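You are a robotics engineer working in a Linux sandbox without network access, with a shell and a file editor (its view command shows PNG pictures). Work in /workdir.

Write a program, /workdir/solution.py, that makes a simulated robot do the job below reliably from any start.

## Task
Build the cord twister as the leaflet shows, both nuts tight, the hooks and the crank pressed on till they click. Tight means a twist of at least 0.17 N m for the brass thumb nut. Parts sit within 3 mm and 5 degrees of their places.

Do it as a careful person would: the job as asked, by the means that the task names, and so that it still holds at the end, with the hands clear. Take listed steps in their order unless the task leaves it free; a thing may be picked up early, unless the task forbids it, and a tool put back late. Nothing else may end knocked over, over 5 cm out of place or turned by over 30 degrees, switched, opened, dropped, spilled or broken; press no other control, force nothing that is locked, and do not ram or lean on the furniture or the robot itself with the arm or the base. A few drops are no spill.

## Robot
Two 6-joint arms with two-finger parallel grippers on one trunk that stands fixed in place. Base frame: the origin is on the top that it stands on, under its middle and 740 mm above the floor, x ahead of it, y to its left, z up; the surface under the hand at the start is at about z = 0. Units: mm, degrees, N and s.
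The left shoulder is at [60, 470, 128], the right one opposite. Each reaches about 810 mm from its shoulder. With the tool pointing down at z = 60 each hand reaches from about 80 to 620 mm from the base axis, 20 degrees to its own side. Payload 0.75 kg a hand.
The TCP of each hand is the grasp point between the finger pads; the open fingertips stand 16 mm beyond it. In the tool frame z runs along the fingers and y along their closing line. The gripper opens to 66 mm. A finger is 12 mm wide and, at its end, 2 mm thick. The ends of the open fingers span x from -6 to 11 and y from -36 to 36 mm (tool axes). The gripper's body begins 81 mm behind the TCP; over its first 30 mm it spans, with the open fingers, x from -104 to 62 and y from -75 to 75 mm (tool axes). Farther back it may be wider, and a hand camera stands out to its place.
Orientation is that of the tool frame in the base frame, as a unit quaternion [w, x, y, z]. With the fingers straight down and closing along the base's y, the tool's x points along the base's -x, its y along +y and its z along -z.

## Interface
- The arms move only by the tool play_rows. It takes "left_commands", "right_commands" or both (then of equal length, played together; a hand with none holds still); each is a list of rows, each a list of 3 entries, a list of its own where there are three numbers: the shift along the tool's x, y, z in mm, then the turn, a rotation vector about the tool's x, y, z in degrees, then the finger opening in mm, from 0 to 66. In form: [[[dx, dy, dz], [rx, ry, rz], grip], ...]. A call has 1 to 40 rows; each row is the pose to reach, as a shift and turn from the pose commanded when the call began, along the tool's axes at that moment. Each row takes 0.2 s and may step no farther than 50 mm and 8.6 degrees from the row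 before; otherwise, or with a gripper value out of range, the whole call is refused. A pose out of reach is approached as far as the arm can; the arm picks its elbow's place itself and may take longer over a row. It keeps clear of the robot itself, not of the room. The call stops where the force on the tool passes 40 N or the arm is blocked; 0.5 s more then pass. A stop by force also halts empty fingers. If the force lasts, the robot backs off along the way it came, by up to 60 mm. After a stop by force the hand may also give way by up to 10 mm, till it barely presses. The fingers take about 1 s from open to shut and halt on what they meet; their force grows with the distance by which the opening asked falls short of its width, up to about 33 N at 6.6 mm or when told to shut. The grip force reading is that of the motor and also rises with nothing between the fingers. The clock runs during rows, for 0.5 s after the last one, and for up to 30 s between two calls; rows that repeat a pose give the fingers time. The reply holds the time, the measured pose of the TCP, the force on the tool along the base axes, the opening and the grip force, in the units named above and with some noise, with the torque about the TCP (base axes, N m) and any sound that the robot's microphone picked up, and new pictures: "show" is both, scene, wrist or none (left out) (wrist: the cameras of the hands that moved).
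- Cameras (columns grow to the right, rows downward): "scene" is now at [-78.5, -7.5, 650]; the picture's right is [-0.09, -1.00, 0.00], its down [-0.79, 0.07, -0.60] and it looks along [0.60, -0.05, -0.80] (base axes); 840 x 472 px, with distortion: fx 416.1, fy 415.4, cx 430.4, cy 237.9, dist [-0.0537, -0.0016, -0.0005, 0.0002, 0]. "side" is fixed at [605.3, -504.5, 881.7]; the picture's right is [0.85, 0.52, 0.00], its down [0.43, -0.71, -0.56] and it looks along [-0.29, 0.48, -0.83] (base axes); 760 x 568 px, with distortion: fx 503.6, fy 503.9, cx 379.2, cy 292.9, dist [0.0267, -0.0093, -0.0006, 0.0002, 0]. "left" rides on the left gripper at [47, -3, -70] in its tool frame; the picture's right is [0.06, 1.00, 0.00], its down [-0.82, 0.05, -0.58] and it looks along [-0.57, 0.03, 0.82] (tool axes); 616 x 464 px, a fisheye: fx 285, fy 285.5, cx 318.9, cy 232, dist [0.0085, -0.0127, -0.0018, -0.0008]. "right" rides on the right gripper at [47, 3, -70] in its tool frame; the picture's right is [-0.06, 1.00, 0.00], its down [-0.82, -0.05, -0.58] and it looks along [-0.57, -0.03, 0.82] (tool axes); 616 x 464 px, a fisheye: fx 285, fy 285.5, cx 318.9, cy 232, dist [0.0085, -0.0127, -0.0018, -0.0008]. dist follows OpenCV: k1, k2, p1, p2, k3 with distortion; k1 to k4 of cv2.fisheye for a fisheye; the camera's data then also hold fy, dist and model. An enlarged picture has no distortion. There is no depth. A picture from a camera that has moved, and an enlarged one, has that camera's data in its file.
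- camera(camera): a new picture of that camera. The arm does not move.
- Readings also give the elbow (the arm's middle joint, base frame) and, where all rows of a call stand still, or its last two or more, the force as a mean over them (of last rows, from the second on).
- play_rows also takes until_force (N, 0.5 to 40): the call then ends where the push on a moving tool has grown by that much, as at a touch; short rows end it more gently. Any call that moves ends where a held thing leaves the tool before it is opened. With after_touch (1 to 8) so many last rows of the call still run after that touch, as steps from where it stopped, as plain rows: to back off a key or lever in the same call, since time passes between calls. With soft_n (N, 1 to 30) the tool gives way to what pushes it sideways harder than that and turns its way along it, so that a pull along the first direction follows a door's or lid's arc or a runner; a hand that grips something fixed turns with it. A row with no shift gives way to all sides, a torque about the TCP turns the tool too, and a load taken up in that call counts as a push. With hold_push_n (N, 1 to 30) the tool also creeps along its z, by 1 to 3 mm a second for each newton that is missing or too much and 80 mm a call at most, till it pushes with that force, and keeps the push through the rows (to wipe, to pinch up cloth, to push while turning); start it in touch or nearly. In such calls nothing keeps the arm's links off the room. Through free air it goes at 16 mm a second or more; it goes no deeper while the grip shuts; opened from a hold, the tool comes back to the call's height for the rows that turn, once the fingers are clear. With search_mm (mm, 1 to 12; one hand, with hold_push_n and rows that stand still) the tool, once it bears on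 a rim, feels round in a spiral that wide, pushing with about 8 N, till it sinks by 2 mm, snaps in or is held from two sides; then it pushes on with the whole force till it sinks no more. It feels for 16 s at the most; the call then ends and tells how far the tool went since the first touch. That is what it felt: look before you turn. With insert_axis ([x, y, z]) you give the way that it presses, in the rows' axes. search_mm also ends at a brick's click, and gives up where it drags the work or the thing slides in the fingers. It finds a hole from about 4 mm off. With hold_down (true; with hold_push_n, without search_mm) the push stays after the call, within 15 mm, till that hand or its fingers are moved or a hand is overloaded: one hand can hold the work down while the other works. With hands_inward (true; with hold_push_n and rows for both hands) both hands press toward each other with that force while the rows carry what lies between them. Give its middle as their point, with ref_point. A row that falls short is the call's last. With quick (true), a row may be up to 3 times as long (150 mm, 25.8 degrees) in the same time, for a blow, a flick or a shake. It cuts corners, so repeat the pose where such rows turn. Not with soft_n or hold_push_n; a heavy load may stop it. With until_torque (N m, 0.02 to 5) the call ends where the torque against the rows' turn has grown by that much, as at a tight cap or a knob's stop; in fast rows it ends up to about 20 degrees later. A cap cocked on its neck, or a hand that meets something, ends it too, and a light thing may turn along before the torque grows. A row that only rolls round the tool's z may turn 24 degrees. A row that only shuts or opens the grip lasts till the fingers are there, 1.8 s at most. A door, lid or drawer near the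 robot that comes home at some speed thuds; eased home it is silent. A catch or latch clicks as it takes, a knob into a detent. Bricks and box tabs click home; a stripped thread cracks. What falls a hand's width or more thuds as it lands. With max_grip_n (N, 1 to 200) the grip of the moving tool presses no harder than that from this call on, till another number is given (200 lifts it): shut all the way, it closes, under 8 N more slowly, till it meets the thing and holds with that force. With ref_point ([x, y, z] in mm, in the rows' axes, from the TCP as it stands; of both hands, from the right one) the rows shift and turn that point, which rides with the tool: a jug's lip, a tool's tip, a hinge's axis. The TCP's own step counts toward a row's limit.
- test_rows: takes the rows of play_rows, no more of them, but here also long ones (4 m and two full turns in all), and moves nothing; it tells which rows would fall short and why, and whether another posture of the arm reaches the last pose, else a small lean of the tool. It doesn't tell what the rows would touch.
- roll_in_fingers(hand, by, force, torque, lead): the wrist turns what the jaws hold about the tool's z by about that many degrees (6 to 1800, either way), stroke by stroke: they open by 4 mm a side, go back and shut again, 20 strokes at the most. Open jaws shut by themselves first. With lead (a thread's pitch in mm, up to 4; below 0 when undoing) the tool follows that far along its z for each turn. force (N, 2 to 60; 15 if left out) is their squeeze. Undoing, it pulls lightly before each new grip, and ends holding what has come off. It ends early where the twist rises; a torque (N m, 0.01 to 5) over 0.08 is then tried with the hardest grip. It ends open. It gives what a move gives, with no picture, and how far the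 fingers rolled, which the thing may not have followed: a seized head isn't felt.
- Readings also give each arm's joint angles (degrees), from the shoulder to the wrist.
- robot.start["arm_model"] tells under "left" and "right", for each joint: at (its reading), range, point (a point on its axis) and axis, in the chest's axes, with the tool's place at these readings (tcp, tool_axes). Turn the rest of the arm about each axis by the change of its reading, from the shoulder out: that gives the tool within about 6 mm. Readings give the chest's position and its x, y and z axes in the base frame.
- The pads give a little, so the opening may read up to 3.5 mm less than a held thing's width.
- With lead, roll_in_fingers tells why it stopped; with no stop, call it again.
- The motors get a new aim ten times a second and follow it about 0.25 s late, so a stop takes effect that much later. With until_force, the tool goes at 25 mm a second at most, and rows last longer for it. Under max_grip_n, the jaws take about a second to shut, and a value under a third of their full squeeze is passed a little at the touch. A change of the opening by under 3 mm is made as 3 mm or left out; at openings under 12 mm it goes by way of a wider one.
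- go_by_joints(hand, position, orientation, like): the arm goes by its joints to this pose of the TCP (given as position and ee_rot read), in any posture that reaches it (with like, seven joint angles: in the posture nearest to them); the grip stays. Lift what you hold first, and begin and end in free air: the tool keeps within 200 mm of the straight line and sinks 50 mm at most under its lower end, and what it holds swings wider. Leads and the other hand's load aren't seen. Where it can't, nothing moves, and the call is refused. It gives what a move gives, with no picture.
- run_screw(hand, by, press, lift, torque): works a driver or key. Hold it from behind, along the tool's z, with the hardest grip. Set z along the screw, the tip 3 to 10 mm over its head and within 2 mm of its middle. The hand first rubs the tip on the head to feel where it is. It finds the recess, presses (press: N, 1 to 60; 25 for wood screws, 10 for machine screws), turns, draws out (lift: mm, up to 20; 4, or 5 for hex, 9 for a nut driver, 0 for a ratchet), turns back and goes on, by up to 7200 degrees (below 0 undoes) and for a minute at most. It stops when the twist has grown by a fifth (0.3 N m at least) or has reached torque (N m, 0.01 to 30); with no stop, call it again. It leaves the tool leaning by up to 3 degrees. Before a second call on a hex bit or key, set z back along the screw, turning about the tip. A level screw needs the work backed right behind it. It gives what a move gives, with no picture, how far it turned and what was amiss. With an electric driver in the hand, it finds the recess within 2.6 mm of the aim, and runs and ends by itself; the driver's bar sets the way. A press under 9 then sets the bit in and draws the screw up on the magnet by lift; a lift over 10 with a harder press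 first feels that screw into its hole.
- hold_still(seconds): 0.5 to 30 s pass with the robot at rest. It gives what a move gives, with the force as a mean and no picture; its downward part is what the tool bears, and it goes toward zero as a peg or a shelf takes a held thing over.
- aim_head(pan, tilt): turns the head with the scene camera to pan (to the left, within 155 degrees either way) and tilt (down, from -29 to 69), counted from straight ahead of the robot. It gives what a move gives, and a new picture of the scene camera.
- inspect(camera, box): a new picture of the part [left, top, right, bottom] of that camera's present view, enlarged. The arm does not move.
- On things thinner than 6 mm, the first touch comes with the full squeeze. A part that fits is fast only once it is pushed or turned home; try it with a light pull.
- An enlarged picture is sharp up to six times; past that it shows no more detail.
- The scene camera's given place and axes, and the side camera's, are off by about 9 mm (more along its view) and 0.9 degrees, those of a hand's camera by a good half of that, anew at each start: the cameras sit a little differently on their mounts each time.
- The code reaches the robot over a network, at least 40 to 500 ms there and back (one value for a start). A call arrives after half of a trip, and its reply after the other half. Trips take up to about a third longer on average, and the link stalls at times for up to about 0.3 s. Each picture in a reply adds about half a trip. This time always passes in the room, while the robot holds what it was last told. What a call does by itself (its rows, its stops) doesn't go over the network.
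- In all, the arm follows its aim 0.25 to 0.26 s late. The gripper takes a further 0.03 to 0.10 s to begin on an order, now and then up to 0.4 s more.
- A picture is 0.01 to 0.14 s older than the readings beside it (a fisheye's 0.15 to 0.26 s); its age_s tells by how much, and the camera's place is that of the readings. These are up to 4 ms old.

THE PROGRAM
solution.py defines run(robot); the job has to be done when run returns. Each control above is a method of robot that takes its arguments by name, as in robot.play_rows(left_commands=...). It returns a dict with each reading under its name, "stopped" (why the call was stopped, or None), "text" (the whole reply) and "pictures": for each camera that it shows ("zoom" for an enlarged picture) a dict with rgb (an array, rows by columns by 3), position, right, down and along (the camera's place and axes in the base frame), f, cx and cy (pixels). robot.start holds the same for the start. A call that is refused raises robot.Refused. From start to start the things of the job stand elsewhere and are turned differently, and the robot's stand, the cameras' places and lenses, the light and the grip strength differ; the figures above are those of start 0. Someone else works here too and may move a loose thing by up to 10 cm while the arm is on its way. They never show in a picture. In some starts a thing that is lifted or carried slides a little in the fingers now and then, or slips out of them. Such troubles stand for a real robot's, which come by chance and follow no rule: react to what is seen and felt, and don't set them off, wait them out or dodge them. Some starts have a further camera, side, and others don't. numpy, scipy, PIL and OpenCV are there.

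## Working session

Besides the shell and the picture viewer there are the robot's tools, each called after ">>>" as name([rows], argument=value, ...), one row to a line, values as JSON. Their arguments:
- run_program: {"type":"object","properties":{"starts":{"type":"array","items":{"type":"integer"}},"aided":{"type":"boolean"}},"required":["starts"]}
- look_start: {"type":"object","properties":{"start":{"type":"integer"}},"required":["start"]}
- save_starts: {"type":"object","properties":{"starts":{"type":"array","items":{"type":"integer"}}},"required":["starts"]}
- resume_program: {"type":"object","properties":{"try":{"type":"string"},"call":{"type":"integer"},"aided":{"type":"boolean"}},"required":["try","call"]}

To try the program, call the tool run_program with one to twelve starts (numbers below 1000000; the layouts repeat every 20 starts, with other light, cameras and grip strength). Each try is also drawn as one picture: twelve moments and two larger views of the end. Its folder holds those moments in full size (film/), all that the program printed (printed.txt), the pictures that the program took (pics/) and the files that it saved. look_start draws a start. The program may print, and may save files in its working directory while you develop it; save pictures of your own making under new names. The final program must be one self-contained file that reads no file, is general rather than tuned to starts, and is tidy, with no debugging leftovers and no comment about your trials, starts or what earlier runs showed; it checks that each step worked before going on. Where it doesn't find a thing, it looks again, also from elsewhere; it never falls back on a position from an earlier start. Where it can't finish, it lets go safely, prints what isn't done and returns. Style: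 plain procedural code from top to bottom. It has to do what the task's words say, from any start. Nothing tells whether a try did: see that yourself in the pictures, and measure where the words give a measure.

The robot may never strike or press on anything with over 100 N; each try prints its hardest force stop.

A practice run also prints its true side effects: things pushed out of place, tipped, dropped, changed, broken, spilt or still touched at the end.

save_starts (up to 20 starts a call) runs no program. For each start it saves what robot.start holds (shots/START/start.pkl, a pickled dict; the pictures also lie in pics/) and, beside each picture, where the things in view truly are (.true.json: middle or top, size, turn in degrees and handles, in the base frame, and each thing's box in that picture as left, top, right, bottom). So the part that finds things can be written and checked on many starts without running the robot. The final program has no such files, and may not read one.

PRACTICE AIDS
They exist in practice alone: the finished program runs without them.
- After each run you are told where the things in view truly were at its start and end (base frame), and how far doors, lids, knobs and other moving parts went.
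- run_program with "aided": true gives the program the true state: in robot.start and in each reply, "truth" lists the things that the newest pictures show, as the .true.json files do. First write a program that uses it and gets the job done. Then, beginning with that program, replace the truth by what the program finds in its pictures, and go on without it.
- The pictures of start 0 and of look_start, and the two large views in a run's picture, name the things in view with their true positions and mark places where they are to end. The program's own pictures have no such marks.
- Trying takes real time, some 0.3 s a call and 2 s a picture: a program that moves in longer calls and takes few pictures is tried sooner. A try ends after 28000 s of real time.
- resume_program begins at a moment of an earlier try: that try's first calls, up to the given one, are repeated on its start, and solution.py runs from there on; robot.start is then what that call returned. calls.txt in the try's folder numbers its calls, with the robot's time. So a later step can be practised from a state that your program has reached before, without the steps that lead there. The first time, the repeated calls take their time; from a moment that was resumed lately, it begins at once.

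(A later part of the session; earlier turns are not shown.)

View /workdir/tmp/m.png

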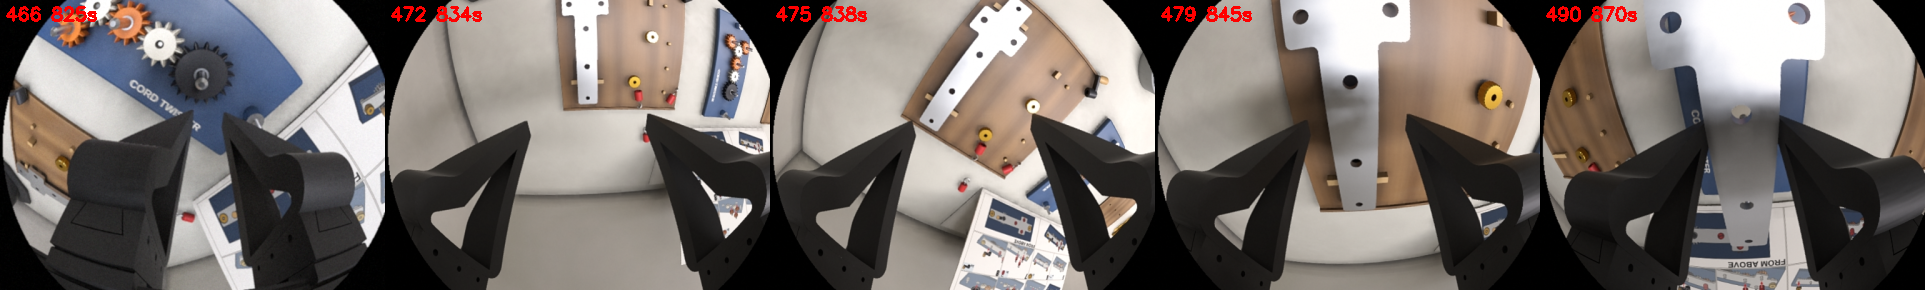

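>>> run_program(starts=[5001,5023,5045,5067,5089,5111,5133,5155,5177,5199])

```text
start 5001: the program ran to its end; ended at 1271 s after 594 calls; force stops 0; side effects: none; picture: runs/060_start5001/film.png
truly, at the start (base frame, mm): cord twister bed middle [376.0, 97.0, 26.0], turned -90.0 degrees; plain white gear middle [338.0, 393.0, 12.0], turned -58.0 degrees; plain white gear middle [413.0, 354.0, 12.0], turned -169.0 degrees; orange hook gear middle [476.0, 486.0, 23.0], turned 94.0 degrees; orange hook gear middle [412.0, 473.0, 23.0], turned 140.0 degrees; orange hook gear middle [345.0, 474.0, 23.0], turned 41.0 degrees; large black gear middle [303.0, 313.0, 23.0], turned 165.0 degrees; cover plate middle [365.0, -285.0, 17.0], turned 0.0 degrees; brass thumb nut middle [377.0, -207.0, 13.0], turned -23.0 degrees; brass thumb nut middle [331.0, -128.0, 13.0], turned -98.0 degrees; red hook middle [432.0, -89.0, 8.0], turned -50.0 degrees; red hook middle [371.0, -141.0, 14.0], turned 88.0 degrees; red hook middle [366.0, -83.0, 8.0], turned 92.0 degrees; black crank middle [287.0, -85.0, 11.0], turned -29.0 degrees; parts board middle [365.0, 375.0, 7.0], turned -90.0 degrees; parts board middle [365.0, -215.0, 10.0], turned -90.0 degrees
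truly, at the end (base frame, mm): cord twister bed middle [374.0, 97.0, 26.0], turned -89.0 degrees; plain white gear middle [373.0, 142.0, 24.0], turned -74.0 degrees; plain white gear middle [374.0, 81.0, 24.0], turned 106.0 degrees; orange hook gear middle [346.0, 157.0, 35.0], turned 62.0 degrees; orange hook gear middle [399.0, 158.0, 35.0], turned 151.0 degrees; orange hook gear middle [373.0, 112.0, 35.0], turned -28.0 degrees; large black gear middle [375.0, 44.0, 35.0], turned 151.0 degrees; cover plate middle [375.0, 94.0, 34.0], turned -89.0 degrees; brass thumb nut middle [371.0, 203.0, 44.0], turned 12.0 degrees; brass thumb nut middle [404.0, 11.0, 28.0], turned 91.0 degrees; red hook middle [432.0, -89.0, 8.0], turned -50.0 degrees; red hook middle [374.0, -145.0, 14.0], turned 91.0 degrees; red hook middle [366.0, -83.0, 8.0], turned 92.0 degrees; black crank middle [287.0, -85.0, 11.0], turned -29.0 degrees; parts board middle [365.0, 375.0, 7.0], turned -90.0 degrees; yellow t-shirt middle [362.0, 691.0, 32.0], its own corners (two of the hem, then the upper outer ends) [[441.0, 696.0, 1.0], [369.0, 687.0, 1.0], [312.0, 789.0, 1.0], [417.0, 614.0, 1.0]], the middle of its top edge [278.0, 714.0, 5.0], 20% lying open
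Not done: thumb nut, hook, hook, hook, crank

start 5023: the program ran to its end; ended at 2428 s after 1043 calls; force stops 0; side effects: none; picture: runs/060_start5023/film.png
truly, at the start (base frame, mm): cord twister bed middle [280.0, 12.0, 26.0], turned -30.0 degrees; plain white gear middle [470.0, 403.0, 6.0], turned -123.0 degrees; plain white gear middle [427.0, 244.0, 12.0], turned -164.0 degrees; orange hook gear middle [347.0, 274.0, 23.0], turned 45.0 degrees; orange hook gear middle [378.0, 178.0, 23.0], turned -148.0 degrees; orange hook gear middle [256.0, 212.0, 23.0], turned -139.0 degrees; large black gear middle [370.0, 367.0, 23.0], turned 70.0 degrees; cover plate middle [315.0, -385.0, 17.0], turned 0.0 degrees; brass thumb nut middle [369.0, -186.0, 10.0], turned -7.0 degrees; brass thumb nut middle [303.0, -284.0, 13.0], turned 130.0 degrees; red hook middle [413.0, -294.0, 14.0], turned -26.0 degrees; red hook middle [271.0, -205.0, 14.0], turned -157.0 degrees; red hook middle [432.0, -203.0, 14.0], turned 105.0 degrees; black crank middle [107.0, -190.0, 8.0], turned -90.0 degrees; leaflet middle [578.0, -54.0, 133.0], turned -89.0 degrees; parts board middle [315.0, -315.0, 10.0], turned -90.0 degrees
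truly, at the end (base frame, mm): cord twister bed middle [278.0, 13.0, 26.0], turned -34.0 degrees; plain white gear middle [292.0, 4.0, 24.0], turned 161.0 degrees; plain white gear middle [241.0, 38.0, 24.0], turned -19.0 degrees; orange hook gear middle [214.0, 24.0, 35.0], turned -65.0 degrees; orange hook gear middle [243.0, 68.0, 35.0], turned 176.0 degrees; orange hook gear middle [266.0, 21.0, 35.0], turned -123.0 degrees; large black gear middle [323.0, -17.0, 35.0], turned 25.0 degrees; cover plate middle [281.0, 10.0, 34.0], turned -34.0 degrees; brass thumb nut middle [373.0, -51.0, 44.0], turned -60.0 degrees; brass thumb nut middle [190.0, 72.0, 44.0], turned 102.0 degrees; red hook middle [243.0, 68.0, 60.0], turned 44.0 degrees; red hook middle [214.0, 24.0, 60.0], turned 117.0 degrees; red hook middle [266.0, 21.0, 60.0], turned -130.0 degrees; black crank middle [315.0, -29.0, 60.0], turned -125.0 degrees; yellow t-shirt middle [312.0, 591.0, 32.0], its own corners (two of the hem, then the upper outer ends) [[391.0, 595.0, 1.0], [319.0, 587.0, 1.0], [262.0, 689.0, 1.0], [367.0, 514.0, 1.0]], the middle of its top edge [228.0, 614.0, 5.0], 20% lying open; parts board middle [315.0, -315.0, 10.0], turned -90.0 degrees
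The cord twister is built.

start 5045: the program ran to its end; ended at 2093 s after 1055 calls; force stops 0; side effects: none; picture: runs/060_start5045/film.png
truly, at the start (base frame, mm): cord twister bed middle [328.0, -32.0, 26.0], turned 42.0 degrees; plain white gear middle [428.0, 287.0, 12.0], turned -32.0 degrees; plain white gear middle [354.0, 148.0, 10.0], turned -59.0 degrees; orange hook gear middle [467.0, 405.0, 21.0], turned -124.0 degrees; orange hook gear middle [420.0, 192.0, 23.0], turned 116.0 degrees; orange hook gear middle [311.0, 272.0, 23.0], turned -89.0 degrees; large black gear middle [380.0, 387.0, 23.0], turned -75.0 degrees; cover plate middle [344.0, -399.0, 17.0], turned -5.0 degrees; brass thumb nut middle [519.0, -311.0, 7.0], turned -156.0 degrees; brass thumb nut middle [342.0, -291.0, 13.0], turned 170.0 degrees; red hook middle [386.0, -301.0, 14.0], turned 114.0 degrees; red hook middle [310.0, -218.0, 14.0], turned 6.0 degrees; red hook middle [435.0, -317.0, 14.0], turned 101.0 degrees; black crank middle [242.0, -305.0, 14.0], turned -3.0 degrees; parts board middle [365.0, 275.0, 7.0], turned -90.0 degrees; parts board middle [351.0, -330.0, 10.0], turned -95.0 degrees
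truly, at the end (base frame, mm): cord twister bed middle [327.0, -32.0, 26.0], turned 44.0 degrees; plain white gear middle [338.0, -21.0, 24.0], turned -114.0 degrees; orange hook gear middle [302.0, -93.0, 35.0], turned 74.0 degrees; orange hook gear middle [265.0, -55.0, 35.0], turned 104.0 degrees; orange hook gear middle [316.0, -42.0, 35.0], turned -169.0 degrees; large black gear middle [365.0, 6.0, 35.0], turned -122.0 degrees; cover plate middle [330.0, -28.0, 34.0], turned 45.0 degrees; brass thumb nut middle [408.0, 48.0, 44.0], turned -38.0 degrees; brass thumb nut middle [251.0, -106.0, 44.0], turned 166.0 degrees; red hook middle [302.0, -93.0, 60.0], turned -112.0 degrees; red hook middle [317.0, -42.0, 60.0], turned 14.0 degrees; red hook middle [265.0, -55.0, 60.0], turned 20.0 degrees; black crank middle [352.0, -1.0, 60.0], turned -153.0 degrees; yellow t-shirt middle [362.0, 591.0, 32.0], its own corners (two of the hem, then the upper outer ends) [[441.0, 596.0, 1.0], [369.0, 587.0, 1.0], [312.0, 689.0, 1.0], [417.0, 514.0, 1.0]], the middle of its top edge [278.0, 614.0, 5.0], 20% lying open; parts board middle [351.0, -329.0, 10.0], turned -95.0 degrees; parts board middle [365.0, 275.0, 7.0], turned -90.0 degrees
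The cord twister is built.

start 5067: the program ran to its end; ended at 2017 s after 987 calls; force stops 1, the hardest at 40 N; side effects: none; picture: runs/060_start5067/film.png
truly, at the start (base frame, mm): cord twister bed middle [290.0, -37.0, 26.0], turned -18.0 degrees; plain white gear middle [400.0, 275.0, 12.0], turned -90.0 degrees; plain white gear middle [265.0, 148.0, 10.0], turned -110.0 degrees; orange hook gear middle [250.0, 386.0, 23.0], turned 152.0 degrees; orange hook gear middle [438.0, 412.0, 20.0], turned 22.0 degrees; orange hook gear middle [257.0, 255.0, 23.0], turned 55.0 degrees; large black gear middle [365.0, 151.0, 22.0], turned -21.0 degrees; cover plate middle [315.0, -385.0, 17.0], turned 0.0 degrees; brass thumb nut middle [410.0, -213.0, 13.0], turned 114.0 degrees; brass thumb nut middle [273.0, -200.0, 13.0], turned -45.0 degrees; red hook middle [339.0, -298.0, 14.0], turned 143.0 degrees; red hook middle [251.0, -248.0, 14.0], turned -172.0 degrees; red hook middle [353.0, -220.0, 14.0], turned 134.0 degrees; black crank middle [214.0, -309.0, 14.0], turned -112.0 degrees; parts board middle [315.0, 275.0, 7.0], turned -90.0 degrees; leaflet middle [575.0, -39.0, 133.0], turned -91.0 degrees
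truly, at the end (base frame, mm): cord twister bed middle [288.0, -42.0, 26.0], turned -18.0 degrees; plain white gear middle [245.0, -27.0, 24.0], turned -61.0 degrees; plain white gear middle [303.0, -46.0, 24.0], turned -91.0 degrees; orange hook gear middle [274.0, -37.0, 35.0], turned 127.0 degrees; orange hook gear middle [239.0, 2.0, 35.0], turned 41.0 degrees; orange hook gear middle [223.0, -48.0, 35.0], turned -49.0 degrees; large black gear middle [339.0, -58.0, 35.0], turned 0.0 degrees; cover plate middle [293.0, -42.0, 34.0], turned -18.0 degrees; brass thumb nut middle [396.0, -77.0, 44.0], turned 63.0 degrees; brass thumb nut middle [187.0, -9.0, 44.0], turned -43.0 degrees; red hook middle [239.0, 2.0, 60.0], turned 28.0 degrees; red hook middle [223.0, -48.0, 60.0], turned -129.0 degrees; red hook middle [274.0, -37.0, 60.0], turned -149.0 degrees; black crank middle [328.0, -67.0, 60.0], turned -139.0 degrees; yellow t-shirt middle [312.0, 591.0, 32.0], its own corners (two of the hem, then the upper outer ends) [[391.0, 595.0, 1.0], [319.0, 587.0, 1.0], [263.0, 689.0, 1.0], [367.0, 514.0, 1.0]], the middle of its top edge [228.0, 614.0, 5.0], 20% lying open; parts board middle [315.0, -315.0, 10.0], turned -90.0 degrees
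The cord twister is built.

start 5089: the program ran to its end; ended at 2438 s after 1074 calls; force stops 0; side effects: none; picture: runs/060_start5089/film.png
truly, at the start (base frame, mm): cord twister bed middle [258.0, -31.0, 26.0], turned 30.0 degrees; plain white gear middle [252.0, 286.0, 12.0], turned 5.0 degrees; plain white gear middle [332.0, 189.0, 12.0], turned 39.0 degrees; orange hook gear middle [258.0, 218.0, 23.0], turned 86.0 degrees; orange hook gear middle [346.0, 273.0, 23.0], turned -164.0 degrees; orange hook gear middle [421.0, 252.0, 23.0], turned 98.0 degrees; large black gear middle [278.0, 355.0, 23.0], turned 23.0 degrees; cover plate middle [315.0, -385.0, 17.0], turned 0.0 degrees; brass thumb nut middle [436.0, -295.0, 13.0], turned -63.0 degrees; brass thumb nut middle [391.0, -277.0, 13.0], turned 29.0 degrees; red hook middle [276.0, -226.0, 14.0], turned -19.0 degrees; red hook middle [268.0, -450.0, 8.0], turned -87.0 degrees; red hook middle [365.0, -181.0, 8.0], turned 171.0 degrees; black crank middle [40.0, -223.0, 8.0], turned -100.0 degrees; parts board middle [307.0, 271.0, 7.0], turned -95.0 degrees; leaflet middle [570.0, -20.0, 133.0], turned -90.0 degrees
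truly, at the end (base frame, mm): cord twister bed middle [256.0, -27.0, 26.0], turned 31.0 degrees; plain white gear middle [217.0, -51.0, 24.0], turned -43.0 degrees; plain white gear middle [269.0, -19.0, 24.0], turned -14.0 degrees; orange hook gear middle [243.0, -35.0, 35.0], turned -28.0 degrees; orange hook gear middle [218.0, -81.0, 35.0], turned 151.0 degrees; orange hook gear middle [191.0, -36.0, 35.0], turned 122.0 degrees; large black gear middle [301.0, 1.0, 35.0], turned -9.0 degrees; cover plate middle [259.0, -24.0, 34.0], turned 31.0 degrees; brass thumb nut middle [353.0, 32.0, 44.0], turned 33.0 degrees; brass thumb nut middle [165.0, -83.0, 44.0], turned 21.0 degrees; red hook middle [218.0, -81.0, 60.0], turned -100.0 degrees; red hook middle [243.0, -35.0, 60.0], turned -132.0 degrees; red hook middle [191.0, -36.0, 60.0], turned -113.0 degrees; black crank middle [294.0, -12.0, 60.0], turned -119.0 degrees; yellow t-shirt middle [312.0, 591.0, 32.0], its own corners (two of the hem, then the upper outer ends) [[391.0, 595.0, 1.0], [319.0, 587.0, 1.0], [263.0, 689.0, 1.0], [367.0, 514.0, 1.0]], the middle of its top edge [228.0, 614.0, 5.0], 20% lying open; parts board middle [314.0, -319.0, 10.0], turned -89.0 degrees
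The cord twister is built.

start 5111: the program ran to its end; ended at 2107 s after 1098 calls; force stops 0; side effects: none; picture: runs/060_start5111/film.png
truly, at the start (base frame, mm): cord twister bed middle [319.0, 57.0, 26.0], turned 174.0 degrees; plain white gear middle [387.0, 244.0, 10.0], turned 52.0 degrees; plain white gear middle [325.0, 243.0, 10.0], turned -3.0 degrees; orange hook gear middle [342.0, 431.0, 23.0], turned -138.0 degrees; orange hook gear middle [305.0, 339.0, 23.0], turned -36.0 degrees; orange hook gear middle [444.0, 332.0, 23.0], turned 91.0 degrees; large black gear middle [480.0, 511.0, 21.0], turned 178.0 degrees; cover plate middle [365.0, -285.0, 17.0], turned 0.0 degrees; brass thumb nut middle [393.0, -98.0, 13.0], turned 14.0 degrees; brass thumb nut middle [356.0, -207.0, 13.0], turned 60.0 degrees; red hook middle [354.0, -166.0, 14.0], turned -125.0 degrees; red hook middle [344.0, -85.0, 8.0], turned -28.0 degrees; red hook middle [339.0, -133.0, 14.0], turned -56.0 degrees; black crank middle [199.0, -139.0, 8.0], turned 11.0 degrees; parts board middle [365.0, 375.0, 7.0], turned -90.0 degrees; parts board middle [365.0, -215.0, 10.0], turned -90.0 degrees
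truly, at the end (base frame, mm): cord twister bed middle [318.0, 64.0, 26.0], turned 176.0 degrees; plain white gear middle [302.0, 65.0, 24.0], turned 105.0 degrees; plain white gear middle [363.0, 61.0, 24.0], turned 15.0 degrees; orange hook gear middle [380.0, 85.0, 35.0], turned 112.0 degrees; orange hook gear middle [333.0, 63.0, 35.0], turned -6.0 degrees; orange hook gear middle [376.0, 33.0, 35.0], turned -13.0 degrees; large black gear middle [264.0, 68.0, 35.0], turned 31.0 degrees; cover plate middle [315.0, 64.0, 34.0], turned 176.0 degrees; brass thumb nut middle [204.0, 73.0, 44.0], turned 49.0 degrees; brass thumb nut middle [423.0, 56.0, 44.0], turned 10.0 degrees; red hook middle [380.0, 85.0, 60.0], turned -29.0 degrees; red hook middle [333.0, 63.0, 60.0], turned 96.0 degrees; red hook middle [376.0, 33.0, 60.0], turned -167.0 degrees; black crank middle [256.0, 57.0, 60.0], turned -124.0 degrees; parts board middle [365.0, 375.0, 7.0], turned -90.0 degrees; yellow t-shirt middle [362.0, 691.0, 32.0], its own corners (two of the hem, then the upper outer ends) [[441.0, 696.0, 1.0], [369.0, 687.0, 1.0], [312.0, 789.0, 1.0], [417.0, 614.0, 1.0]], the middle of its top edge [278.0, 714.0, 5.0], 20% lying open
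The cord twister is built.

start 5133: the program ran to its end; ended at 2098 s after 1037 calls; force stops 0; side effects: none; picture: runs/060_start5133/film.png
truly, at the start (base frame, mm): cord twister bed middle [319.0, 39.0, 26.0], turned 76.0 degrees; plain white gear middle [438.0, 268.0, 12.0], turned -19.0 degrees; plain white gear middle [304.0, 230.0, 12.0], turned -66.0 degrees; orange hook gear middle [389.0, 362.0, 23.0], turned -13.0 degrees; orange hook gear middle [436.0, 433.0, 23.0], turned -134.0 degrees; orange hook gear middle [371.0, 458.0, 20.0], turned 170.0 degrees; large black gear middle [330.0, 391.0, 23.0], turned -94.0 degrees; cover plate middle [346.0, -348.0, 17.0], turned -3.0 degrees; brass thumb nut middle [478.0, -235.0, 13.0], turned 179.0 degrees; brass thumb nut middle [359.0, -236.0, 13.0], turned 99.0 degrees; red hook middle [403.0, -255.0, 14.0], turned 52.0 degrees; red hook middle [367.0, -190.0, 14.0], turned -131.0 degrees; red hook middle [452.0, -296.0, 14.0], turned -90.0 degrees; black crank middle [214.0, -242.0, 16.0], turned 30.0 degrees; parts board middle [365.0, 325.0, 7.0], turned -90.0 degrees; leaflet middle [627.0, 60.0, 133.0], turned -92.0 degrees
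truly, at the end (base frame, mm): cord twister bed middle [315.0, 39.0, 26.0], turned 76.0 degrees; plain white gear middle [318.0, 55.0, 24.0], turned 121.0 degrees; orange hook gear middle [326.0, -25.0, 35.0], turned -44.0 degrees; orange hook gear middle [311.0, 25.0, 35.0], turned 166.0 degrees; orange hook gear middle [275.0, -12.0, 35.0], turned 104.0 degrees; large black gear middle [328.0, 92.0, 35.0], turned -125.0 degrees; cover plate middle [316.0, 44.0, 34.0], turned 76.0 degrees; brass thumb nut middle [342.0, 150.0, 44.0], turned -57.0 degrees; brass thumb nut middle [289.0, -64.0, 44.0], turned 62.0 degrees; red hook middle [326.0, -25.0, 60.0], turned -147.0 degrees; red hook middle [311.0, 25.0, 60.0], turned 35.0 degrees; red hook middle [275.0, -13.0, 60.0], turned -108.0 degrees; black crank middle [314.0, 90.0, 60.0], turned -172.0 degrees; parts board middle [365.0, 325.0, 7.0], turned -90.0 degrees; yellow t-shirt middle [362.0, 641.0, 32.0], its own corners (two of the hem, then the upper outer ends) [[441.0, 645.0, 1.0], [369.0, 637.0, 1.0], [313.0, 739.0, 1.0], [417.0, 564.0, 1.0]], the middle of its top edge [278.0, 664.0, 5.0], 20% lying open; parts board middle [350.0, -278.0, 10.0], turned -93.0 degrees
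The cord twister is built.

start 5155: the program ran to its end; ended at 1445 s after 718 calls; force stops 0; side effects: twister nut1 on the floor; picture: runs/060_start5155/film.png
truly, at the start (base frame, mm): cord twister bed middle [348.0, 8.0, 26.0], turned 154.0 degrees; plain white gear middle [454.0, 266.0, 12.0], turned -107.0 degrees; plain white gear middle [343.0, 198.0, 12.0], turned 95.0 degrees; orange hook gear middle [456.0, 449.0, 21.0], turned 171.0 degrees; orange hook gear middle [426.0, 185.0, 21.0], turned 84.0 degrees; orange hook gear middle [428.0, 364.0, 23.0], turned -70.0 degrees; large black gear middle [332.0, 411.0, 23.0], turned 67.0 degrees; cover plate middle [322.0, -341.0, 17.0], turned -13.0 degrees; brass thumb nut middle [518.0, -286.0, 7.0], turned -140.0 degrees; brass thumb nut middle [318.0, -217.0, 13.0], turned -93.0 degrees; red hook middle [323.0, -260.0, 14.0], turned 82.0 degrees; red hook middle [318.0, -144.0, 8.0], turned -21.0 degrees; red hook middle [395.0, -174.0, 14.0], turned 44.0 degrees; black crank middle [262.0, -219.0, 14.0], turned 110.0 degrees; parts board middle [338.0, -273.0, 10.0], turned -103.0 degrees; leaflet middle [620.0, 29.0, 133.0], turned -91.0 degrees
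truly, at the end (base frame, mm): cord twister bed middle [346.0, 4.0, 26.0], turned 152.0 degrees; plain white gear middle [386.0, -17.0, 24.0], turned -102.0 degrees; plain white gear middle [332.0, 11.0, 24.0], turned 47.0 degrees; orange hook gear middle [359.0, -3.0, 35.0], turned 31.0 degrees; orange hook gear middle [411.0, -1.0, 35.0], turned -178.0 degrees; orange hook gear middle [387.0, -47.0, 35.0], turned -117.0 degrees; large black gear middle [298.0, 29.0, 35.0], turned 11.0 degrees; cover plate middle [341.0, 7.0, 34.0], turned 152.0 degrees; brass thumb nut middle [439.0, -46.0, 44.0], turned -175.0 degrees; brass thumb nut middle [-987.0, 627.0, -728.0], turned 143.0 degrees; red hook middle [323.0, -260.0, 14.0], turned 82.0 degrees; red hook middle [318.0, -144.0, 8.0], turned -21.0 degrees; red hook middle [395.0, -174.0, 14.0], turned 44.0 degrees; black crank middle [262.0, -219.0, 14.0], turned 110.0 degrees; parts board middle [355.0, 313.0, 7.0], turned -88.0 degrees; yellow t-shirt middle [362.0, 641.0, 32.0], its own corners (two of the hem, then the upper outer ends) [[441.0, 646.0, 1.0], [369.0, 637.0, 1.0], [312.0, 739.0, 1.0], [417.0, 564.0, 1.0]], the middle of its top edge [278.0, 664.0, 5.0], 20% lying open
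Not done: thumb nut, hook, hook, hook, crank

start 5177: the program ran to its end; ended at 2499 s after 1132 calls; force stops 0; side effects: none; picture: runs/060_start5177/film.png
truly, at the start (base frame, mm): cord twister bed middle [278.0, -39.0, 26.0], turned 17.0 degrees; plain white gear middle [414.0, 146.0, 10.0], turned -156.0 degrees; plain white gear middle [310.0, 147.0, 10.0], turned 5.0 degrees; orange hook gear middle [349.0, 330.0, 23.0], turned 132.0 degrees; orange hook gear middle [400.0, 200.0, 23.0], turned -90.0 degrees; orange hook gear middle [267.0, 297.0, 23.0], turned 11.0 degrees; large black gear middle [277.0, 389.0, 23.0], turned 52.0 degrees; cover plate middle [312.0, -422.0, 17.0], turned -2.0 degrees; brass thumb nut middle [299.0, -310.0, 13.0], turned -83.0 degrees; brass thumb nut middle [377.0, -316.0, 13.0], turned -91.0 degrees; red hook middle [461.0, -276.0, 11.0], turned -125.0 degrees; red hook middle [261.0, -342.0, 14.0], turned -9.0 degrees; red hook middle [299.0, -354.0, 14.0], turned -114.0 degrees; black crank middle [159.0, -289.0, 13.0], turned 43.0 degrees; parts board middle [315.0, 275.0, 7.0], turned -90.0 degrees; leaflet middle [570.0, -20.0, 133.0], turned -90.0 degrees
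truly, at the end (base frame, mm): cord twister bed middle [277.0, -43.0, 26.0], turned 16.0 degrees; plain white gear middle [292.0, -39.0, 24.0], turned -117.0 degrees; plain white gear middle [234.0, -56.0, 24.0], turned -29.0 degrees; orange hook gear middle [227.0, -85.0, 35.0], turned 80.0 degrees; orange hook gear middle [212.0, -35.0, 35.0], turned -107.0 degrees; orange hook gear middle [263.0, -47.0, 35.0], turned 44.0 degrees; large black gear middle [329.0, -28.0, 35.0], turned 17.0 degrees; cover plate middle [280.0, -41.0, 34.0], turned 16.0 degrees; brass thumb nut middle [176.0, -73.0, 44.0], turned -95.0 degrees; brass thumb nut middle [387.0, -11.0, 44.0], turned -126.0 degrees; red hook middle [263.0, -47.0, 60.0], turned -87.0 degrees; red hook middle [212.0, -35.0, 60.0], turned -135.0 degrees; red hook middle [227.0, -85.0, 60.0], turned -108.0 degrees; black crank middle [330.0, -42.0, 60.0], turned -87.0 degrees; parts board middle [314.0, -352.0, 10.0], turned -92.0 degrees; yellow t-shirt middle [312.0, 591.0, 32.0], its own corners (two of the hem, then the upper outer ends) [[391.0, 595.0, 1.0], [319.0, 587.0, 1.0], [263.0, 689.0, 1.0], [367.0, 514.0, 1.0]], the middle of its top edge [228.0, 614.0, 5.0], 20% lying open
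The cord twister is built.

start 5199: the program ran to its end; ended at 2056 s after 1059 calls; force stops 0; side effects: none; picture: runs/060_start5199/film.png
truly, at the start (base frame, mm): cord twister bed middle [317.0, 0.0, 26.0], turned 165.0 degrees; plain white gear middle [300.0, 405.0, 12.0], turned -58.0 degrees; plain white gear middle [317.0, 296.0, 12.0], turned 130.0 degrees; orange hook gear middle [467.0, 458.0, 23.0], turned -143.0 degrees; orange hook gear middle [471.0, 331.0, 23.0], turned -141.0 degrees; orange hook gear middle [381.0, 210.0, 20.0], turned -67.0 degrees; large black gear middle [377.0, 459.0, 23.0], turned 170.0 degrees; cover plate middle [367.0, -341.0, 17.0], turned 1.0 degrees; brass thumb nut middle [429.0, -133.0, 7.0], turned -36.0 degrees; brass thumb nut middle [515.0, -247.0, 9.0], turned 77.0 degrees; red hook middle [355.0, -262.0, 14.0], turned -62.0 degrees; red hook middle [476.0, -96.0, 8.0], turned 85.0 degrees; red hook middle [365.0, -139.0, 10.0], turned 177.0 degrees; black crank middle [260.0, -216.0, 14.0], turned 29.0 degrees; parts board middle [360.0, 346.0, 7.0], turned -93.0 degrees; parts board middle [366.0, -271.0, 10.0], turned -89.0 degrees
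truly, at the end (base frame, mm): cord twister bed middle [314.0, -6.0, 26.0], turned 160.0 degrees; plain white gear middle [299.0, -1.0, 24.0], turned -126.0 degrees; plain white gear middle [356.0, -21.0, 24.0], turned 85.0 degrees; orange hook gear middle [379.0, -2.0, 35.0], turned 97.0 degrees; orange hook gear middle [361.0, -51.0, 35.0], turned 130.0 degrees; orange hook gear middle [327.0, -11.0, 35.0], turned 9.0 degrees; large black gear middle [263.0, 12.0, 35.0], turned 100.0 degrees; cover plate middle [311.0, -4.0, 34.0], turned 160.0 degrees; brass thumb nut middle [413.0, -42.0, 44.0], turned -88.0 degrees; brass thumb nut middle [206.0, 33.0, 44.0], turned 34.0 degrees; red hook middle [327.0, -11.0, 60.0], turned 68.0 degrees; red hook middle [361.0, -51.0, 60.0], turned -44.0 degrees; red hook middle [379.0, -2.0, 60.0], turned -90.0 degrees; black crank middle [259.0, -1.0, 60.0], turned -110.0 degrees; parts board middle [360.0, 346.0, 7.0], turned -93.0 degrees; yellow t-shirt middle [362.0, 641.0, 32.0], its own corners (two of the hem, then the upper outer ends) [[441.0, 645.0, 1.0], [369.0, 637.0, 1.0], [313.0, 739.0, 1.0], [417.0, 564.0, 1.0]], the middle of its top edge [278.0, 664.0, 5.0], 20% lying open
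The cord twister is built.
```

```bash
cd /workdir; cat src/50_handle.py
```

```text
# ---------------------------------------------------------------- choosing a grasp

PITCHES = (0, 10, -10, 20, -20, 30, -30, 38, -38, 45, -45, 52)
HOVER = 30.0


def hand_round(kind, T, closing, pitch):
    """The hand pose that closes on a part along a line: level if that is nearly so, and off the table."""
    slope = 90 - angle_between(closing, EZ)
    R = rot(unit(np.cross(closing, EZ)) * (slope - np.clip(slope, -7, 7))) @ downward(heading(closing) + 90, pitch)
    room = (apply(T, kind.grip)[2] - abs(R[2, 1]) * kind.opening / 2) / -R[2, 2]
    return pose(apply(T, kind.grip), R) @ pose(EZ * np.clip(room, 1, kind.depth))


def grasp_cost(job, arm, G, opening, columns):
    """How awkward a grasp is; on the bed also by how near the shoulder's arc leads the fingers to what stands there."""
    cost = pose_cost(job, arm, G, opening, columns)
    if np.isfinite(cost) and on_bed(job, G[:3, 3]):
        arc = [at_height(arm, joints_for(arm, G), G[2, 3] + rise) for rise in (8, 16)]
        cost += 2 * max(0, 5 - min(clearance(job, arm, q, opening, columns) for q in arc))
    return cost


def grasps(job, kind, T, tried=(), steep=False):
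    """The arms and hand poses that can take a part as it lies, after their costs, the cheapest first.
    Litter under the fingers and earlier tries count against a pose."""
    columns, options = obstacles(job), []
    lines = kind.lines or [rot(EZ * way) @ EY for way in heading(T[2]) + np.arange(0, 360, 15)]
    for closing in np.array(lines) @ T[:3, :3].T:
        slope = abs(90 - angle_between(closing, EZ))
        for pitch in PITCHES if slope < (50 if steep else 25 if kind.lines else 7) else ():
            G = hand_round(kind, T, closing, pitch)
            across, along = np.abs(apply(inv(flat_pose(*G[:3, 3], heading(closing))), job.litter).T[:2])
            littered = (ramp(across, kind.opening / 2 + 6, kind.opening / 2) * ramp(along, 14, 7)).sum()
            distrust = sum(15 * (G[:3, 1] @ F[:3, 1]) ** 8 + 3 * (G[:3, 2] @ F[:3, 2]) ** 60
                           for F in tried if norm(G[:3, 3] - F[:3, 3]) < 20)
            slant = slope / 3 + (abs(pitch) + angle_between(G[:3, 2], -T[:3, 2])) / 15
            cost = slant + 6 * np.tanh(littered / 30) + distrust
            options += [(cost + grasp_cost(job, arm, G, kind.opening, columns), arm, G)
                        for arm in job.arms if joint_margin(arm, shifted(G, 10 * EZ)) > 0]
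    return sorted((option for option in options if np.isfinite(option[0])), key=lambda option: option[0])


def best_target(job, arm, kind, held, targets):
    """Of these poses for a held part, the one that suits the arm best, after its cost."""
    columns, options = obstacles(job), []
    for T in targets:
        H = T @ inv(held)
        if H[2, 2] < -0.45 and H[2, 0] > -0.72:
            slant = 10 * max(0, -0.2 - H[2, 0]) + 100 * max(0, 0.6 + H[2, 2], -0.62 - H[2, 0])
            cost = pose_cost(job, arm, H, kind.width + 10, columns) + slant
            if np.isfinite(cost):
                options.append((cost + 0.7 * max(0, 8 - joint_margin(arm, shifted(H, HOVER * EZ))), T))
    return min(options, key=lambda option: option[0], default=(np.inf, None))


def plan_move(job, kind, T, options, targets, limit=np.inf):
    """The grasp that best brings a part from T to one of the targets; of infinite cost if none beats the limit."""
    plan = SimpleNamespace(cost=np.inf, kind=kind, targets=targets)
    for cost, arm, G in options:
        if cost < limit:
            cost += best_target(job, arm, kind, inv(G) @ T, targets)[0]
        if cost < limit:
            limit, plan.cost, plan.arm, plan.grasp = cost, cost, arm, G
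    return plan


def free_spots(job, arm):
    """Bare places on the table or the board on an arm's side, the barest and handiest first. Notes what is taken."""
    middle = np.array([280, 190 * arm.sign, 3])
    grid = level_grid(middle - 300, middle + 300, 3, 2)
    view = look_at(job, arm, middle, 330, 180)
    if view is None:
        return []
    unseen = from_above(view, "any", grid)[1] == 0
    by_bed = (np.abs(apply(inv(job.bed), grid)[..., :2]) < (160, 90)).all(2)
    taken = np.maximum(clutter(view, grid), unseen | by_bed | off_table(grid)).astype(np.float32)
    job.taken, spots = grid[taken > 0.5], []
    cost = cv2.blur(taken, (41, 41)) + norm(grid - middle, axis=2) / 8000
    cost[(np.abs(grid - middle)[..., :2] > (170, 200)).any(2)] = 2
    while len(spots) < 6 and (not spots or cost.min() < 0.15):
        spots.append(grid[np.unravel_index(cost.argmin(), cost.shape)])
        cost[norm(grid - spots[-1], axis=2) < 60] = 2
    return spots


def ways_down(job, kind, T, spot):
    """Ways to lay a part down at a spot: a cost, the pose from which it goes on, and those in which it may be let go.
    A nut that lies upside down is turned over by way of its side. A nut or gear with no room to be righted
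    is first put aside just as it lies."""
    if kind.seat == CLICKED:
        level_axis = turn_onto(T[:3, 2], unit(T[:3, 2] * [1, 1, 0] + 1e-6 * EX)) @ T[:3, :3]
        rests = [anchored(kind.grip, spot + 8 * EZ, rot(EZ * way) @ level_axis) for way in range(0, 360, 20)]
        return [(3, laid, [laid]) for laid in rests]
    if kind is PLATE:
        rests = [flat_pose(*spot, way) for way in range(0, 360, 30)]
        return [(3 + (np.abs(apply(inv(laid), job.taken)[:, :2]) < (135, 42)).all(1).sum() / 30, laid, [laid])
                for laid in rests]
    place = spot + EZ * (apply(T, kind.grip)[2] - apply(T, np.vstack(hull(kind)))[:, 2].min())
    aside = [(20 if on_bed(job, T[:3, 3]) else 100, pose(spot),
              [anchored(kind.grip, place, rot(EZ * way) @ T[:3, :3]) for way in range(0, 360, 30)])]
    if kind is NUT and T[2, 2] < -0.5:
        leans = [pose(R=rot(EY * 8) @ rot(EZ * way)) for way in range(0, 360, 15)]
        return [(6, laid, [laid @ lean for lean in leans]) for laid in (pose(spot + 13 * EZ, R) for R in LYING)] + aside
    return [(3 + tilt / 3, pose(spot),
             [pose(spot + EZ * tilt / 3, rot(EZ * way) @ rot(EY * tilt) @ rot(EZ * (side - heading(T[2]))))
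              for way in range(0, 360, 30) for side in (0, 180)]) for tilt in (0, 15, 30, 40)] + aside


def held_by(kind, grip, depth, lines, width):
    return SimpleNamespace(**dict(vars(kind), grip=grip, depth=depth, lines=lines, width=width, opening=width + 11))


def plan_way(job, kind, T, targets, tried):
    """The move straight to the targets if that is easy; else perhaps one that lays the part down for an easier one.
    A toppled gear is taken by its wheel, which overhangs its shaft."""
    best = plan_move(job, kind, T, grasps(job, kind, T, tried), targets)
    easy = 24 if kind is PLATE or kind.seat == CLICKED else 12
    if best.cost < easy:
        return best
    holds = [kind] + [held_by(kind, *hold) for hold in SPARE_HOLDS[kind.name]]
    if kind.seat == WASHER_TOP and T[2, 2] < -0.2:
        holds = holds[-1:]
    options = [grasps(job, hold, T, tried, steep=True) for hold in holds]
    arms = sorted(job.arms, key=lambda arm: -arm.sign * T[1, 3])
    for spot in (spot for arm in arms for spot in free_spots(job, arm)):
        for onward, settled, rests in ways_down(job, kind, T, spot):
            onward += plan_move(job, kind, settled, grasps(job, kind, settled), targets, best.cost - onward).cost
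            for rank, hold in enumerate(holds if onward < best.cost else ()):
                plan = plan_move(job, hold, T, options[rank], rests, best.cost - onward)
                plan.cost += onward + 3 * rank
                best = min(best, plan, key=lambda option: option.cost)
        if best.targets is not targets and best.cost < easy + 6:
            break
    return best


# ---------------------------------------------------------------- taking and placing

def let_go(arm):
    """Open the fingers and lift them. A push leaves the aim deeper than reckoned: by any lag beyond the friction's."""
    set_opening(arm, arm.width + 11)
    arm.load = None
    lift(arm, HOVER)
    arm.aim = np.clip(arm.aim, arm.q - FRICTION_LAG, arm.q + FRICTION_LAG)


def reach_round(job, arm, kind, T, G, opening):
    """Bring the open fingers round a part, after a last look from above it.
    Gives its pose; None if it has gone or something is in the way."""
    set_opening(arm, opening, 1)
    if not travel(job, arm, shifted(G, HOVER * EZ)):
        return None
    fit = track(closer(look(arm), kind, apply(T, kind.middle)), kind.shape, T,
                spread_about(T, pose(apply(T, kind.grip)), (2.5, 2.5, 1.2, 3, 3, 3)), (7, 5, 3, 2, 1.5, 1))
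    if fit.support < 0.45:
        return None
    G = shifted(G, apply(fit.pose, kind.grip) - apply(T, kind.grip))
    line_up(arm, G, apply(T, np.vstack(hull(kind)))[:, 2].max() - G[2, 3] + 12, 0.8)
    return fit.pose if lower(arm, G[2, 3], 1.0) < 10 else None


def pick(job, arm, kind, T, G):
    """Take a part up by the grasp G. The fingers open wider where the shoulder brings them down aslant.
    The pads centre the part and turn it square to their line."""
    slant = abs(G[:3, 1] @ unit(hand_pose(arm, joints_for(arm, G) + SHOULDER)[:3, 3] - G[:3, 3]))
    T = reach_round(job, arm, kind, T, G, max(kind.opening, kind.width + 8 + 24 * slant))
    if T is None:
        return False
    close_fingers(arm)
    held = inv(hand_pose(arm)) @ T
    closing = held[1, :3] * (EZ if abs(held[1, 2]) > 0.7 else 1 - EZ)
    squared = turn_onto(held[:3, :3] @ unit(closing), EY) @ held[:3, :3]
    arm.load = SimpleNamespace(kind=kind, held=anchored(kind.grip, apply(held, kind.grip) * [1, 0, 1], squared))
    if not (holding(arm) and lift(arm, HOVER) and holding(arm)):
        let_go(arm)
    return holding(arm)


def sight_load(arm, view):
    """Measure how the part sits in the fingers; it can slide between the pads and turn about their line.
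    A hook and the crank are seen end on, which tells nothing of their place along their axis."""
    kind, held, hand = arm.load.kind, arm.load.held, hand_pose(arm, view.q)
    view = closer(view, kind, apply(hand @ held, kind.middle))
    pivot = pose(kind.grip, rot(EZ * (heading(held[1]) - 90)))
    spread = (3, 0.3, 2.5, 1, 3, 1.5) if kind is PLATE else (2.5, 0.3, 0.03 if kind.seat == CLICKED else 2.5, 1, 7, 6)
    for turns, least in (([0], 0.6), (range(-60, 61, 15), 0.4)):
        guesses = [hand @ held @ pivot @ pose(R=rot(EY * turn)) @ inv(pivot) for turn in turns]
        fit = best_fit(view, kind, guesses, pivot, spread)
        if fit.support > least:
            arm.load.held = inv(hand) @ fit.pose
            break


def carried(arm):
    return hand_pose(arm) @ arm.load.held


def aim_at_pin(job, arm, seat):
    """Line a held part up over its pin, by looks at both. Gives the hand's pose at which they meet, or None."""
    kind, H = arm.load.kind, None
    for _ in range(4):
        view = look(arm)
        if not holding(arm):
            return None
        sight_load(arm, view)
        bed = follow_bed(job, view, [apply(carried(arm), piece) for piece in hull(kind)])
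        if bed is None:
            seek_bed(job, arm)
            return None
        goal = shifted(bed @ seat, (kind.entry - kind.seat) * EZ)
        if kind.seat > POST_TOP:
            goal = goal @ flat_pose(0, 0, 0, heading((inv(goal) @ carried(arm))[:, 0]))
        bores = apply(arm.load.held, [(*p, 0) for p in (POSTS if kind is PLATE else [(0, 0)])])
        before, H = H, goal @ inv(arm.load.held)
        if angle_between(H[:3, 2], hand_pose(arm)[:3, 2]) > 12:
            return None
        if before is not None and lined_up(arm, H, bores, 0.9):
            break
        line_up(arm, H, 12, 0.9 if kind is PLATE else 0.6, bores)
    return H


def on_pin(job, kind, T, pin, within=3.5):
    """Whether a part at T sits on its pin, as far down as it goes without force."""
    local = inv(job.bed) @ T
    highest = kind.entry - 3.5 if kind.seat > POST_TOP else kind.seat + 4.2
    return (norm(local[:2, 3] - pin) < within and local[2, 3] < highest and angle_between(local[:3, 2], EZ) < 12
            and (kind is not PLATE or abs(heading(local[:, 0])) < 3))


def put_on(job, arm, seats):
    """Slide a held part onto its pin, in whichever of the seats' turns suits the arm; it is let go only there.
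    The crank, held away from its bore, may tip in the fingers instead of sinking, so it gets another look."""
    kind = arm.load.kind
    for _ in range(5):
        if not holding(arm):
            return False
        cost, target = best_target(job, arm, kind, arm.load.held, [job.bed @ seat for seat in seats])
        if not np.isfinite(cost):
            return False
        seat = inv(job.bed) @ target
        if not travel(job, arm, shifted(target @ inv(arm.load.held), (kind.entry - kind.seat + HOVER) * EZ)):
            continue
        H = aim_at_pin(job, arm, seat)
        if H is None:
            continue
        lower(arm, H[2, 3] - 3)
        for search in ({}, {"search_mm": 4}):
            press(arm, 5, **search)
            if not holding(arm):
                return False
            if kind is CRANK:
                sight_load(arm, look(arm))
            if on_pin(job, kind, carried(arm), seat[:2, 3], 11):
                return True
        if not lift(arm, HOVER):
            return True
    return False


def lay_down(job, arm, rests=()):
    """Lower a held part gently onto the table: in one of these poses, or else on any bare spot, the hand upright."""
    kind, held = arm.load.kind, arm.load.held
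    T = best_target(job, arm, kind, held, rests)[1]
    if T is None:
        hang = max(0, apply(held, np.vstack(hull(kind)))[:, 2].max())
        T = best_target(job, arm, kind, held, [pose(spot + hang * EZ, downward(way)) @ held
                                               for spot in free_spots(job, arm) for way in range(0, 360, 30)])[1]
    if T is not None and travel(job, arm, shifted(T @ inv(held), HOVER * EZ)):
        lower(arm, (T @ inv(held))[2, 3] + 4)
        press(arm, 4)
```

```bash
cd /workdir && cat src/60_fasten.py src/70_build.py src/90_main.py
```

```text
# ---------------------------------------------------------------- screwing down and pressing home

THREAD_PITCH = 1.0
SCREWING_HEIGHT = 45.0
ON_AXIS = np.array([-3.0, 0, -5])
TIGHT = 0.27  # N m as read: the 0.17 that is asked for, the wrist's own friction and a margin


def from_the_top(job, point, yaws, opening):
    """The arm and the hand pose, as upright as the reach allows, that best bring the fingertips to a point."""
    columns, options = obstacles(job), []
    for arm in job.arms:
        sideways = unit(np.cross(point - arm.points[1], EZ))
        for yaw in yaws:
            for lean in (0, 4, 8, 12, 16, 22):
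                H = pose(point, rot(sideways * lean) @ downward(yaw))
                cost = pose_cost(job, arm, H, opening, columns) + lean / 2 - joints_for(arm, H)[2] / 100
                options.append((cost, arm, H))
    cost, arm, H = min(options, key=lambda option: option[0])
    return (arm, H) if np.isfinite(cost) else (None, None)


def stroke_span(job, arm, q):
    """The widest span of the last joint in which the fingers stay level and the hand stays clear."""
    columns, spans = obstacles(job), [[]]
    for angle in range(-155, 156, 10):
        turned = np.r_[q[:5], angle]
        if abs(hand_pose(arm, turned)[2, 1]) < 0.15 and clearance(job, arm, turned, NUT.opening, columns) > 0:
            spans[-1].append(angle)
        else:
            spans.append([])
    span = max(spans, key=len) or [q[5]]
    return span[0], span[-1]


def centre_on(arm, point):
    """Bring the last joint's axis over a nut's middle, the fingertips low on its knurl but clear of the plate.
    False if the hand has to come anew."""
    def miss(q):
        H = hand_pose(arm, q)
        return np.r_[(apply(H, ON_AXIS) - point)[:2], H[2, 3] - SCREWING_HEIGHT]

    def off_height():
        return not SCREWING_HEIGHT - 3.5 < hand_pose(arm)[2, 3] < max(SCREWING_HEIGHT + 2.5, point[2])

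    for _ in range(4):
        if norm(miss(arm.q)[:2]) < 4 and (off_height() or norm(miss(arm.q)[:2]) > 0.7):
            steps = np.eye(6)[[1, 3, 4] if off_height() else [3, 4]]
            slopes = np.array([miss(arm.q + step) - miss(arm.q) for step in steps]).T[:len(steps)]
            trim = np.linalg.solve(slopes, -miss(arm.q)[:len(steps)]) @ steps
            wobble(arm, arm.aim + 0.75 * trim, WRIST_DITHER - 0.7 * SHOULDER * off_height(), 8)
    return norm(miss(arm.q)[:2]) < 1.5 and not off_height()


def wrench(arm):
    """Turn a gripped nut on in small steps. True once it bears the twist, or the pads slip at nearly that."""
    twists = [0.0]
    for _ in range(14):
        if not roll(arm, 2, 2) or abs(arm.width - NUT.width) > 2:
            break
        rest(arm)
        twists.append(-forward(arm, arm.q)[:3, 2] @ arm.reply[arm.side + "_ft_torque"])
        if twists[-1] > TIGHT or min(twists[-3:]) > 0.85 * TIGHT:
            return True
    return False


def screw(arm, T, low, high):
    """Turn a nut stroke by stroke till two grips in a row find it tight. Gives its pose, and whether they did."""
    tight = False
    for _ in range(40):
        roll(arm, low - arm.aim[5], 22)
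        view = closer(look(arm), NUT, apply(T, NUT.middle))
        fit = best_fit(view, NUT, [T], pose(NUT.middle), (2.5, 2.5, 1.5, 1, 1, 6))
        if fit.support < 0.5:
            break
        T = flat_pose(*fit.pose[:3, 3], heading(fit.pose[:, 0]))
        if not centre_on(arm, apply(fit.pose, NUT.grip)):
            break
        close_fingers(arm)
        if abs(arm.width - NUT.width) > 2:
            break
        start, before = arm.q[5], tight
        tight = (before or not roll(arm, high - 15 - arm.aim[5], 7.5, until_torque=0.15)) and wrench(arm)
        T = T @ flat_pose(0, 0, THREAD_PITCH * (start - arm.q[5]) / 360, start - arm.q[5])
        set_opening(arm, NUT.opening, 2)
        if tight and before:
            return T, True
    return T, False


def tighten(job, T, post):
    """Screw a nut down till it is tight on the plate."""
    for _ in range(20):
        arm, H = from_the_top(job, np.r_[T[:2, 3], SCREWING_HEIGHT], range(0, 360, 15), NUT.opening)
        if arm is None:
            return False
        q = joints_for(arm, H)
        low, high = stroke_span(job, arm, q)
        G = pose(H[:3, 3] - ON_AXIS[2] * EZ, hand_pose(arm, np.r_[q[:5], low])[:3, :3]) @ pose(-ON_AXIS)
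        seen, tight = reach_round(job, arm, NUT, T, G, NUT.opening), False
        if seen is not None:
            T, tight = screw(arm, seen, low, high)
            let_go(arm)
        T = recheck(job, arm, NUT, T)
        if T is None or not on_pin(job, NUT, T, post):
            return False
        if tight and T[2, 3] < PLATE_TOP + 2.5:
            return True
    return False


def press_home(job, kind, T, pin):
    """Push on the top face of a hook or of the crank's hub, a fingertip on each side of its middle, till it clicks."""
    for _ in range(4):
        if any(arm.clicked for arm in job.arms):
            return True
        arm, H = from_the_top(job, apply(T, 24 * EZ), heading(T[:, 0]) + np.array([90, 270]), 18)
        if arm is None:
            return False
        if reach_round(job, arm, kind, T, H, 18) is not None:
            set_opening(arm, 5, 5)
            for force in (10, 16, 22, 27, 30):
                if not arm.clicked:
                    press(arm, force)
            lift(arm, 3)
            let_go(arm)
        T = recheck(job, arm, kind, T)
        if T is None or not on_pin(job, kind, T, pin):
            return False
    return any(arm.clicked for arm in job.arms)


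# ---------------------------------------------------------------- building

def seats_for(kind, pin):
    """The poses that a part may take on its pin, in the bed's frame; a gear's teeth fall between its neighbours'."""
    if kind.seat == WASHER_TOP:
        turns = np.arange(0, 360, kind.period) + (15 if kind is WHITE_GEAR else 0)
    else:
        turns = [0] if kind is PLATE else range(0, 360, 15)
    return [flat_pose(*pin, kind.seat, turn) for turn in turns]


def bring(job, kind, pin, hint):
    """Get a part onto its pin, whatever happens to it on the way. Gives its pose there, or None."""
    seats, arm = seats_for(kind, pin), job.arms[kind.seat > WASHER_TOP]
    T, tried = None, []
    for _ in range(14):
        if T is None:
            T = find(job, kind, arm, hint)
        if T is None or on_pin(job, kind, T, pin):
            return T
        targets = [job.bed @ seat for seat in seats]
        plan = plan_way(job, kind, T, targets, tried)
        if not np.isfinite(plan.cost):
            return None
        arm, hint = plan.arm, T[:3, 3]
        tried.append(plan.grasp)
        if not pick(job, arm, plan.kind, T, plan.grasp):
            T = None
            continue
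        if plan.targets is not targets:
            lay_down(job, arm, plan.targets)
        elif not put_on(job, arm, seats) and holding(arm):
            lay_down(job, arm, [T])
        T, placed = carried(arm), holding(arm)
        hint = T[:3, 3]
        let_go(arm)
        T = recheck(job, arm, kind, T) if placed else None


def install(job, kind, pin):
    """One part, from finding it to its last turn or click. From now on the hands travel above its top."""
    job.top, hint = max([job.top] + [kind.seat + column[3] for column in kind.columns]), None
    for _ in range(3):
        for arm in job.arms:
            arm.clicked = False
        T = bring(job, kind, pin, hint)
        if T is None:
            return False
        hint = T[:3, 3]
        if tighten(job, T, pin) if kind is NUT else kind.seat != CLICKED or press_home(job, kind, T, pin):
            turn = heading((inv(job.bed) @ T)[:, 0]) if kind is CRANK else 0
            job.built.append((kind, flat_pose(*pin, PLATE_TOP if kind is NUT else kind.seat, turn)))
            return True
    return False


LEAFLET = [(kind, pin) for kind, pins in ((WHITE_GEAR, WHITE_PINS), (ORANGE_GEAR, HOOK_PINS), (BLACK_GEAR, [CRANK_PIN]),
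                                          (PLATE, [(0, 0)]), (NUT, POSTS), (HOOK, HOOK_PINS), (CRANK, [CRANK_PIN]))
           for pin in pins]


def withdraw(job):
    """Put down whatever is still held and draw both hands back from the work."""
    for arm in job.arms:
        if holding(arm):
            lay_down(job, arm)
        if arm.opening < 10:
            let_go(arm)
    for arm in job.arms:
        park(job, arm)


def run(robot):
    job = SimpleNamespace(arms=[make_arm(robot, side) for side in ("left", "right")], sightings=[], beds=[], bed=None,
                          built=[], top=STUD_TOP, depth=470.0, litter=np.zeros((0, 3)), taken=np.zeros((0, 3)))
    try:
        if calibrate(job):
            for kind, pin in LEAFLET:
                if not install(job, kind, pin):
                    break
        else:
            print("The cord twister's bed was not found.")
    except robot.Refused as refusal:
        print("The robot refused a call:", refusal)
    withdraw(job)
    undone = [kind.name for kind, _ in LEAFLET[len(job.built):]]
    print("Not done: " + ", ".join(undone) if undone else "The cord twister is built.")
```

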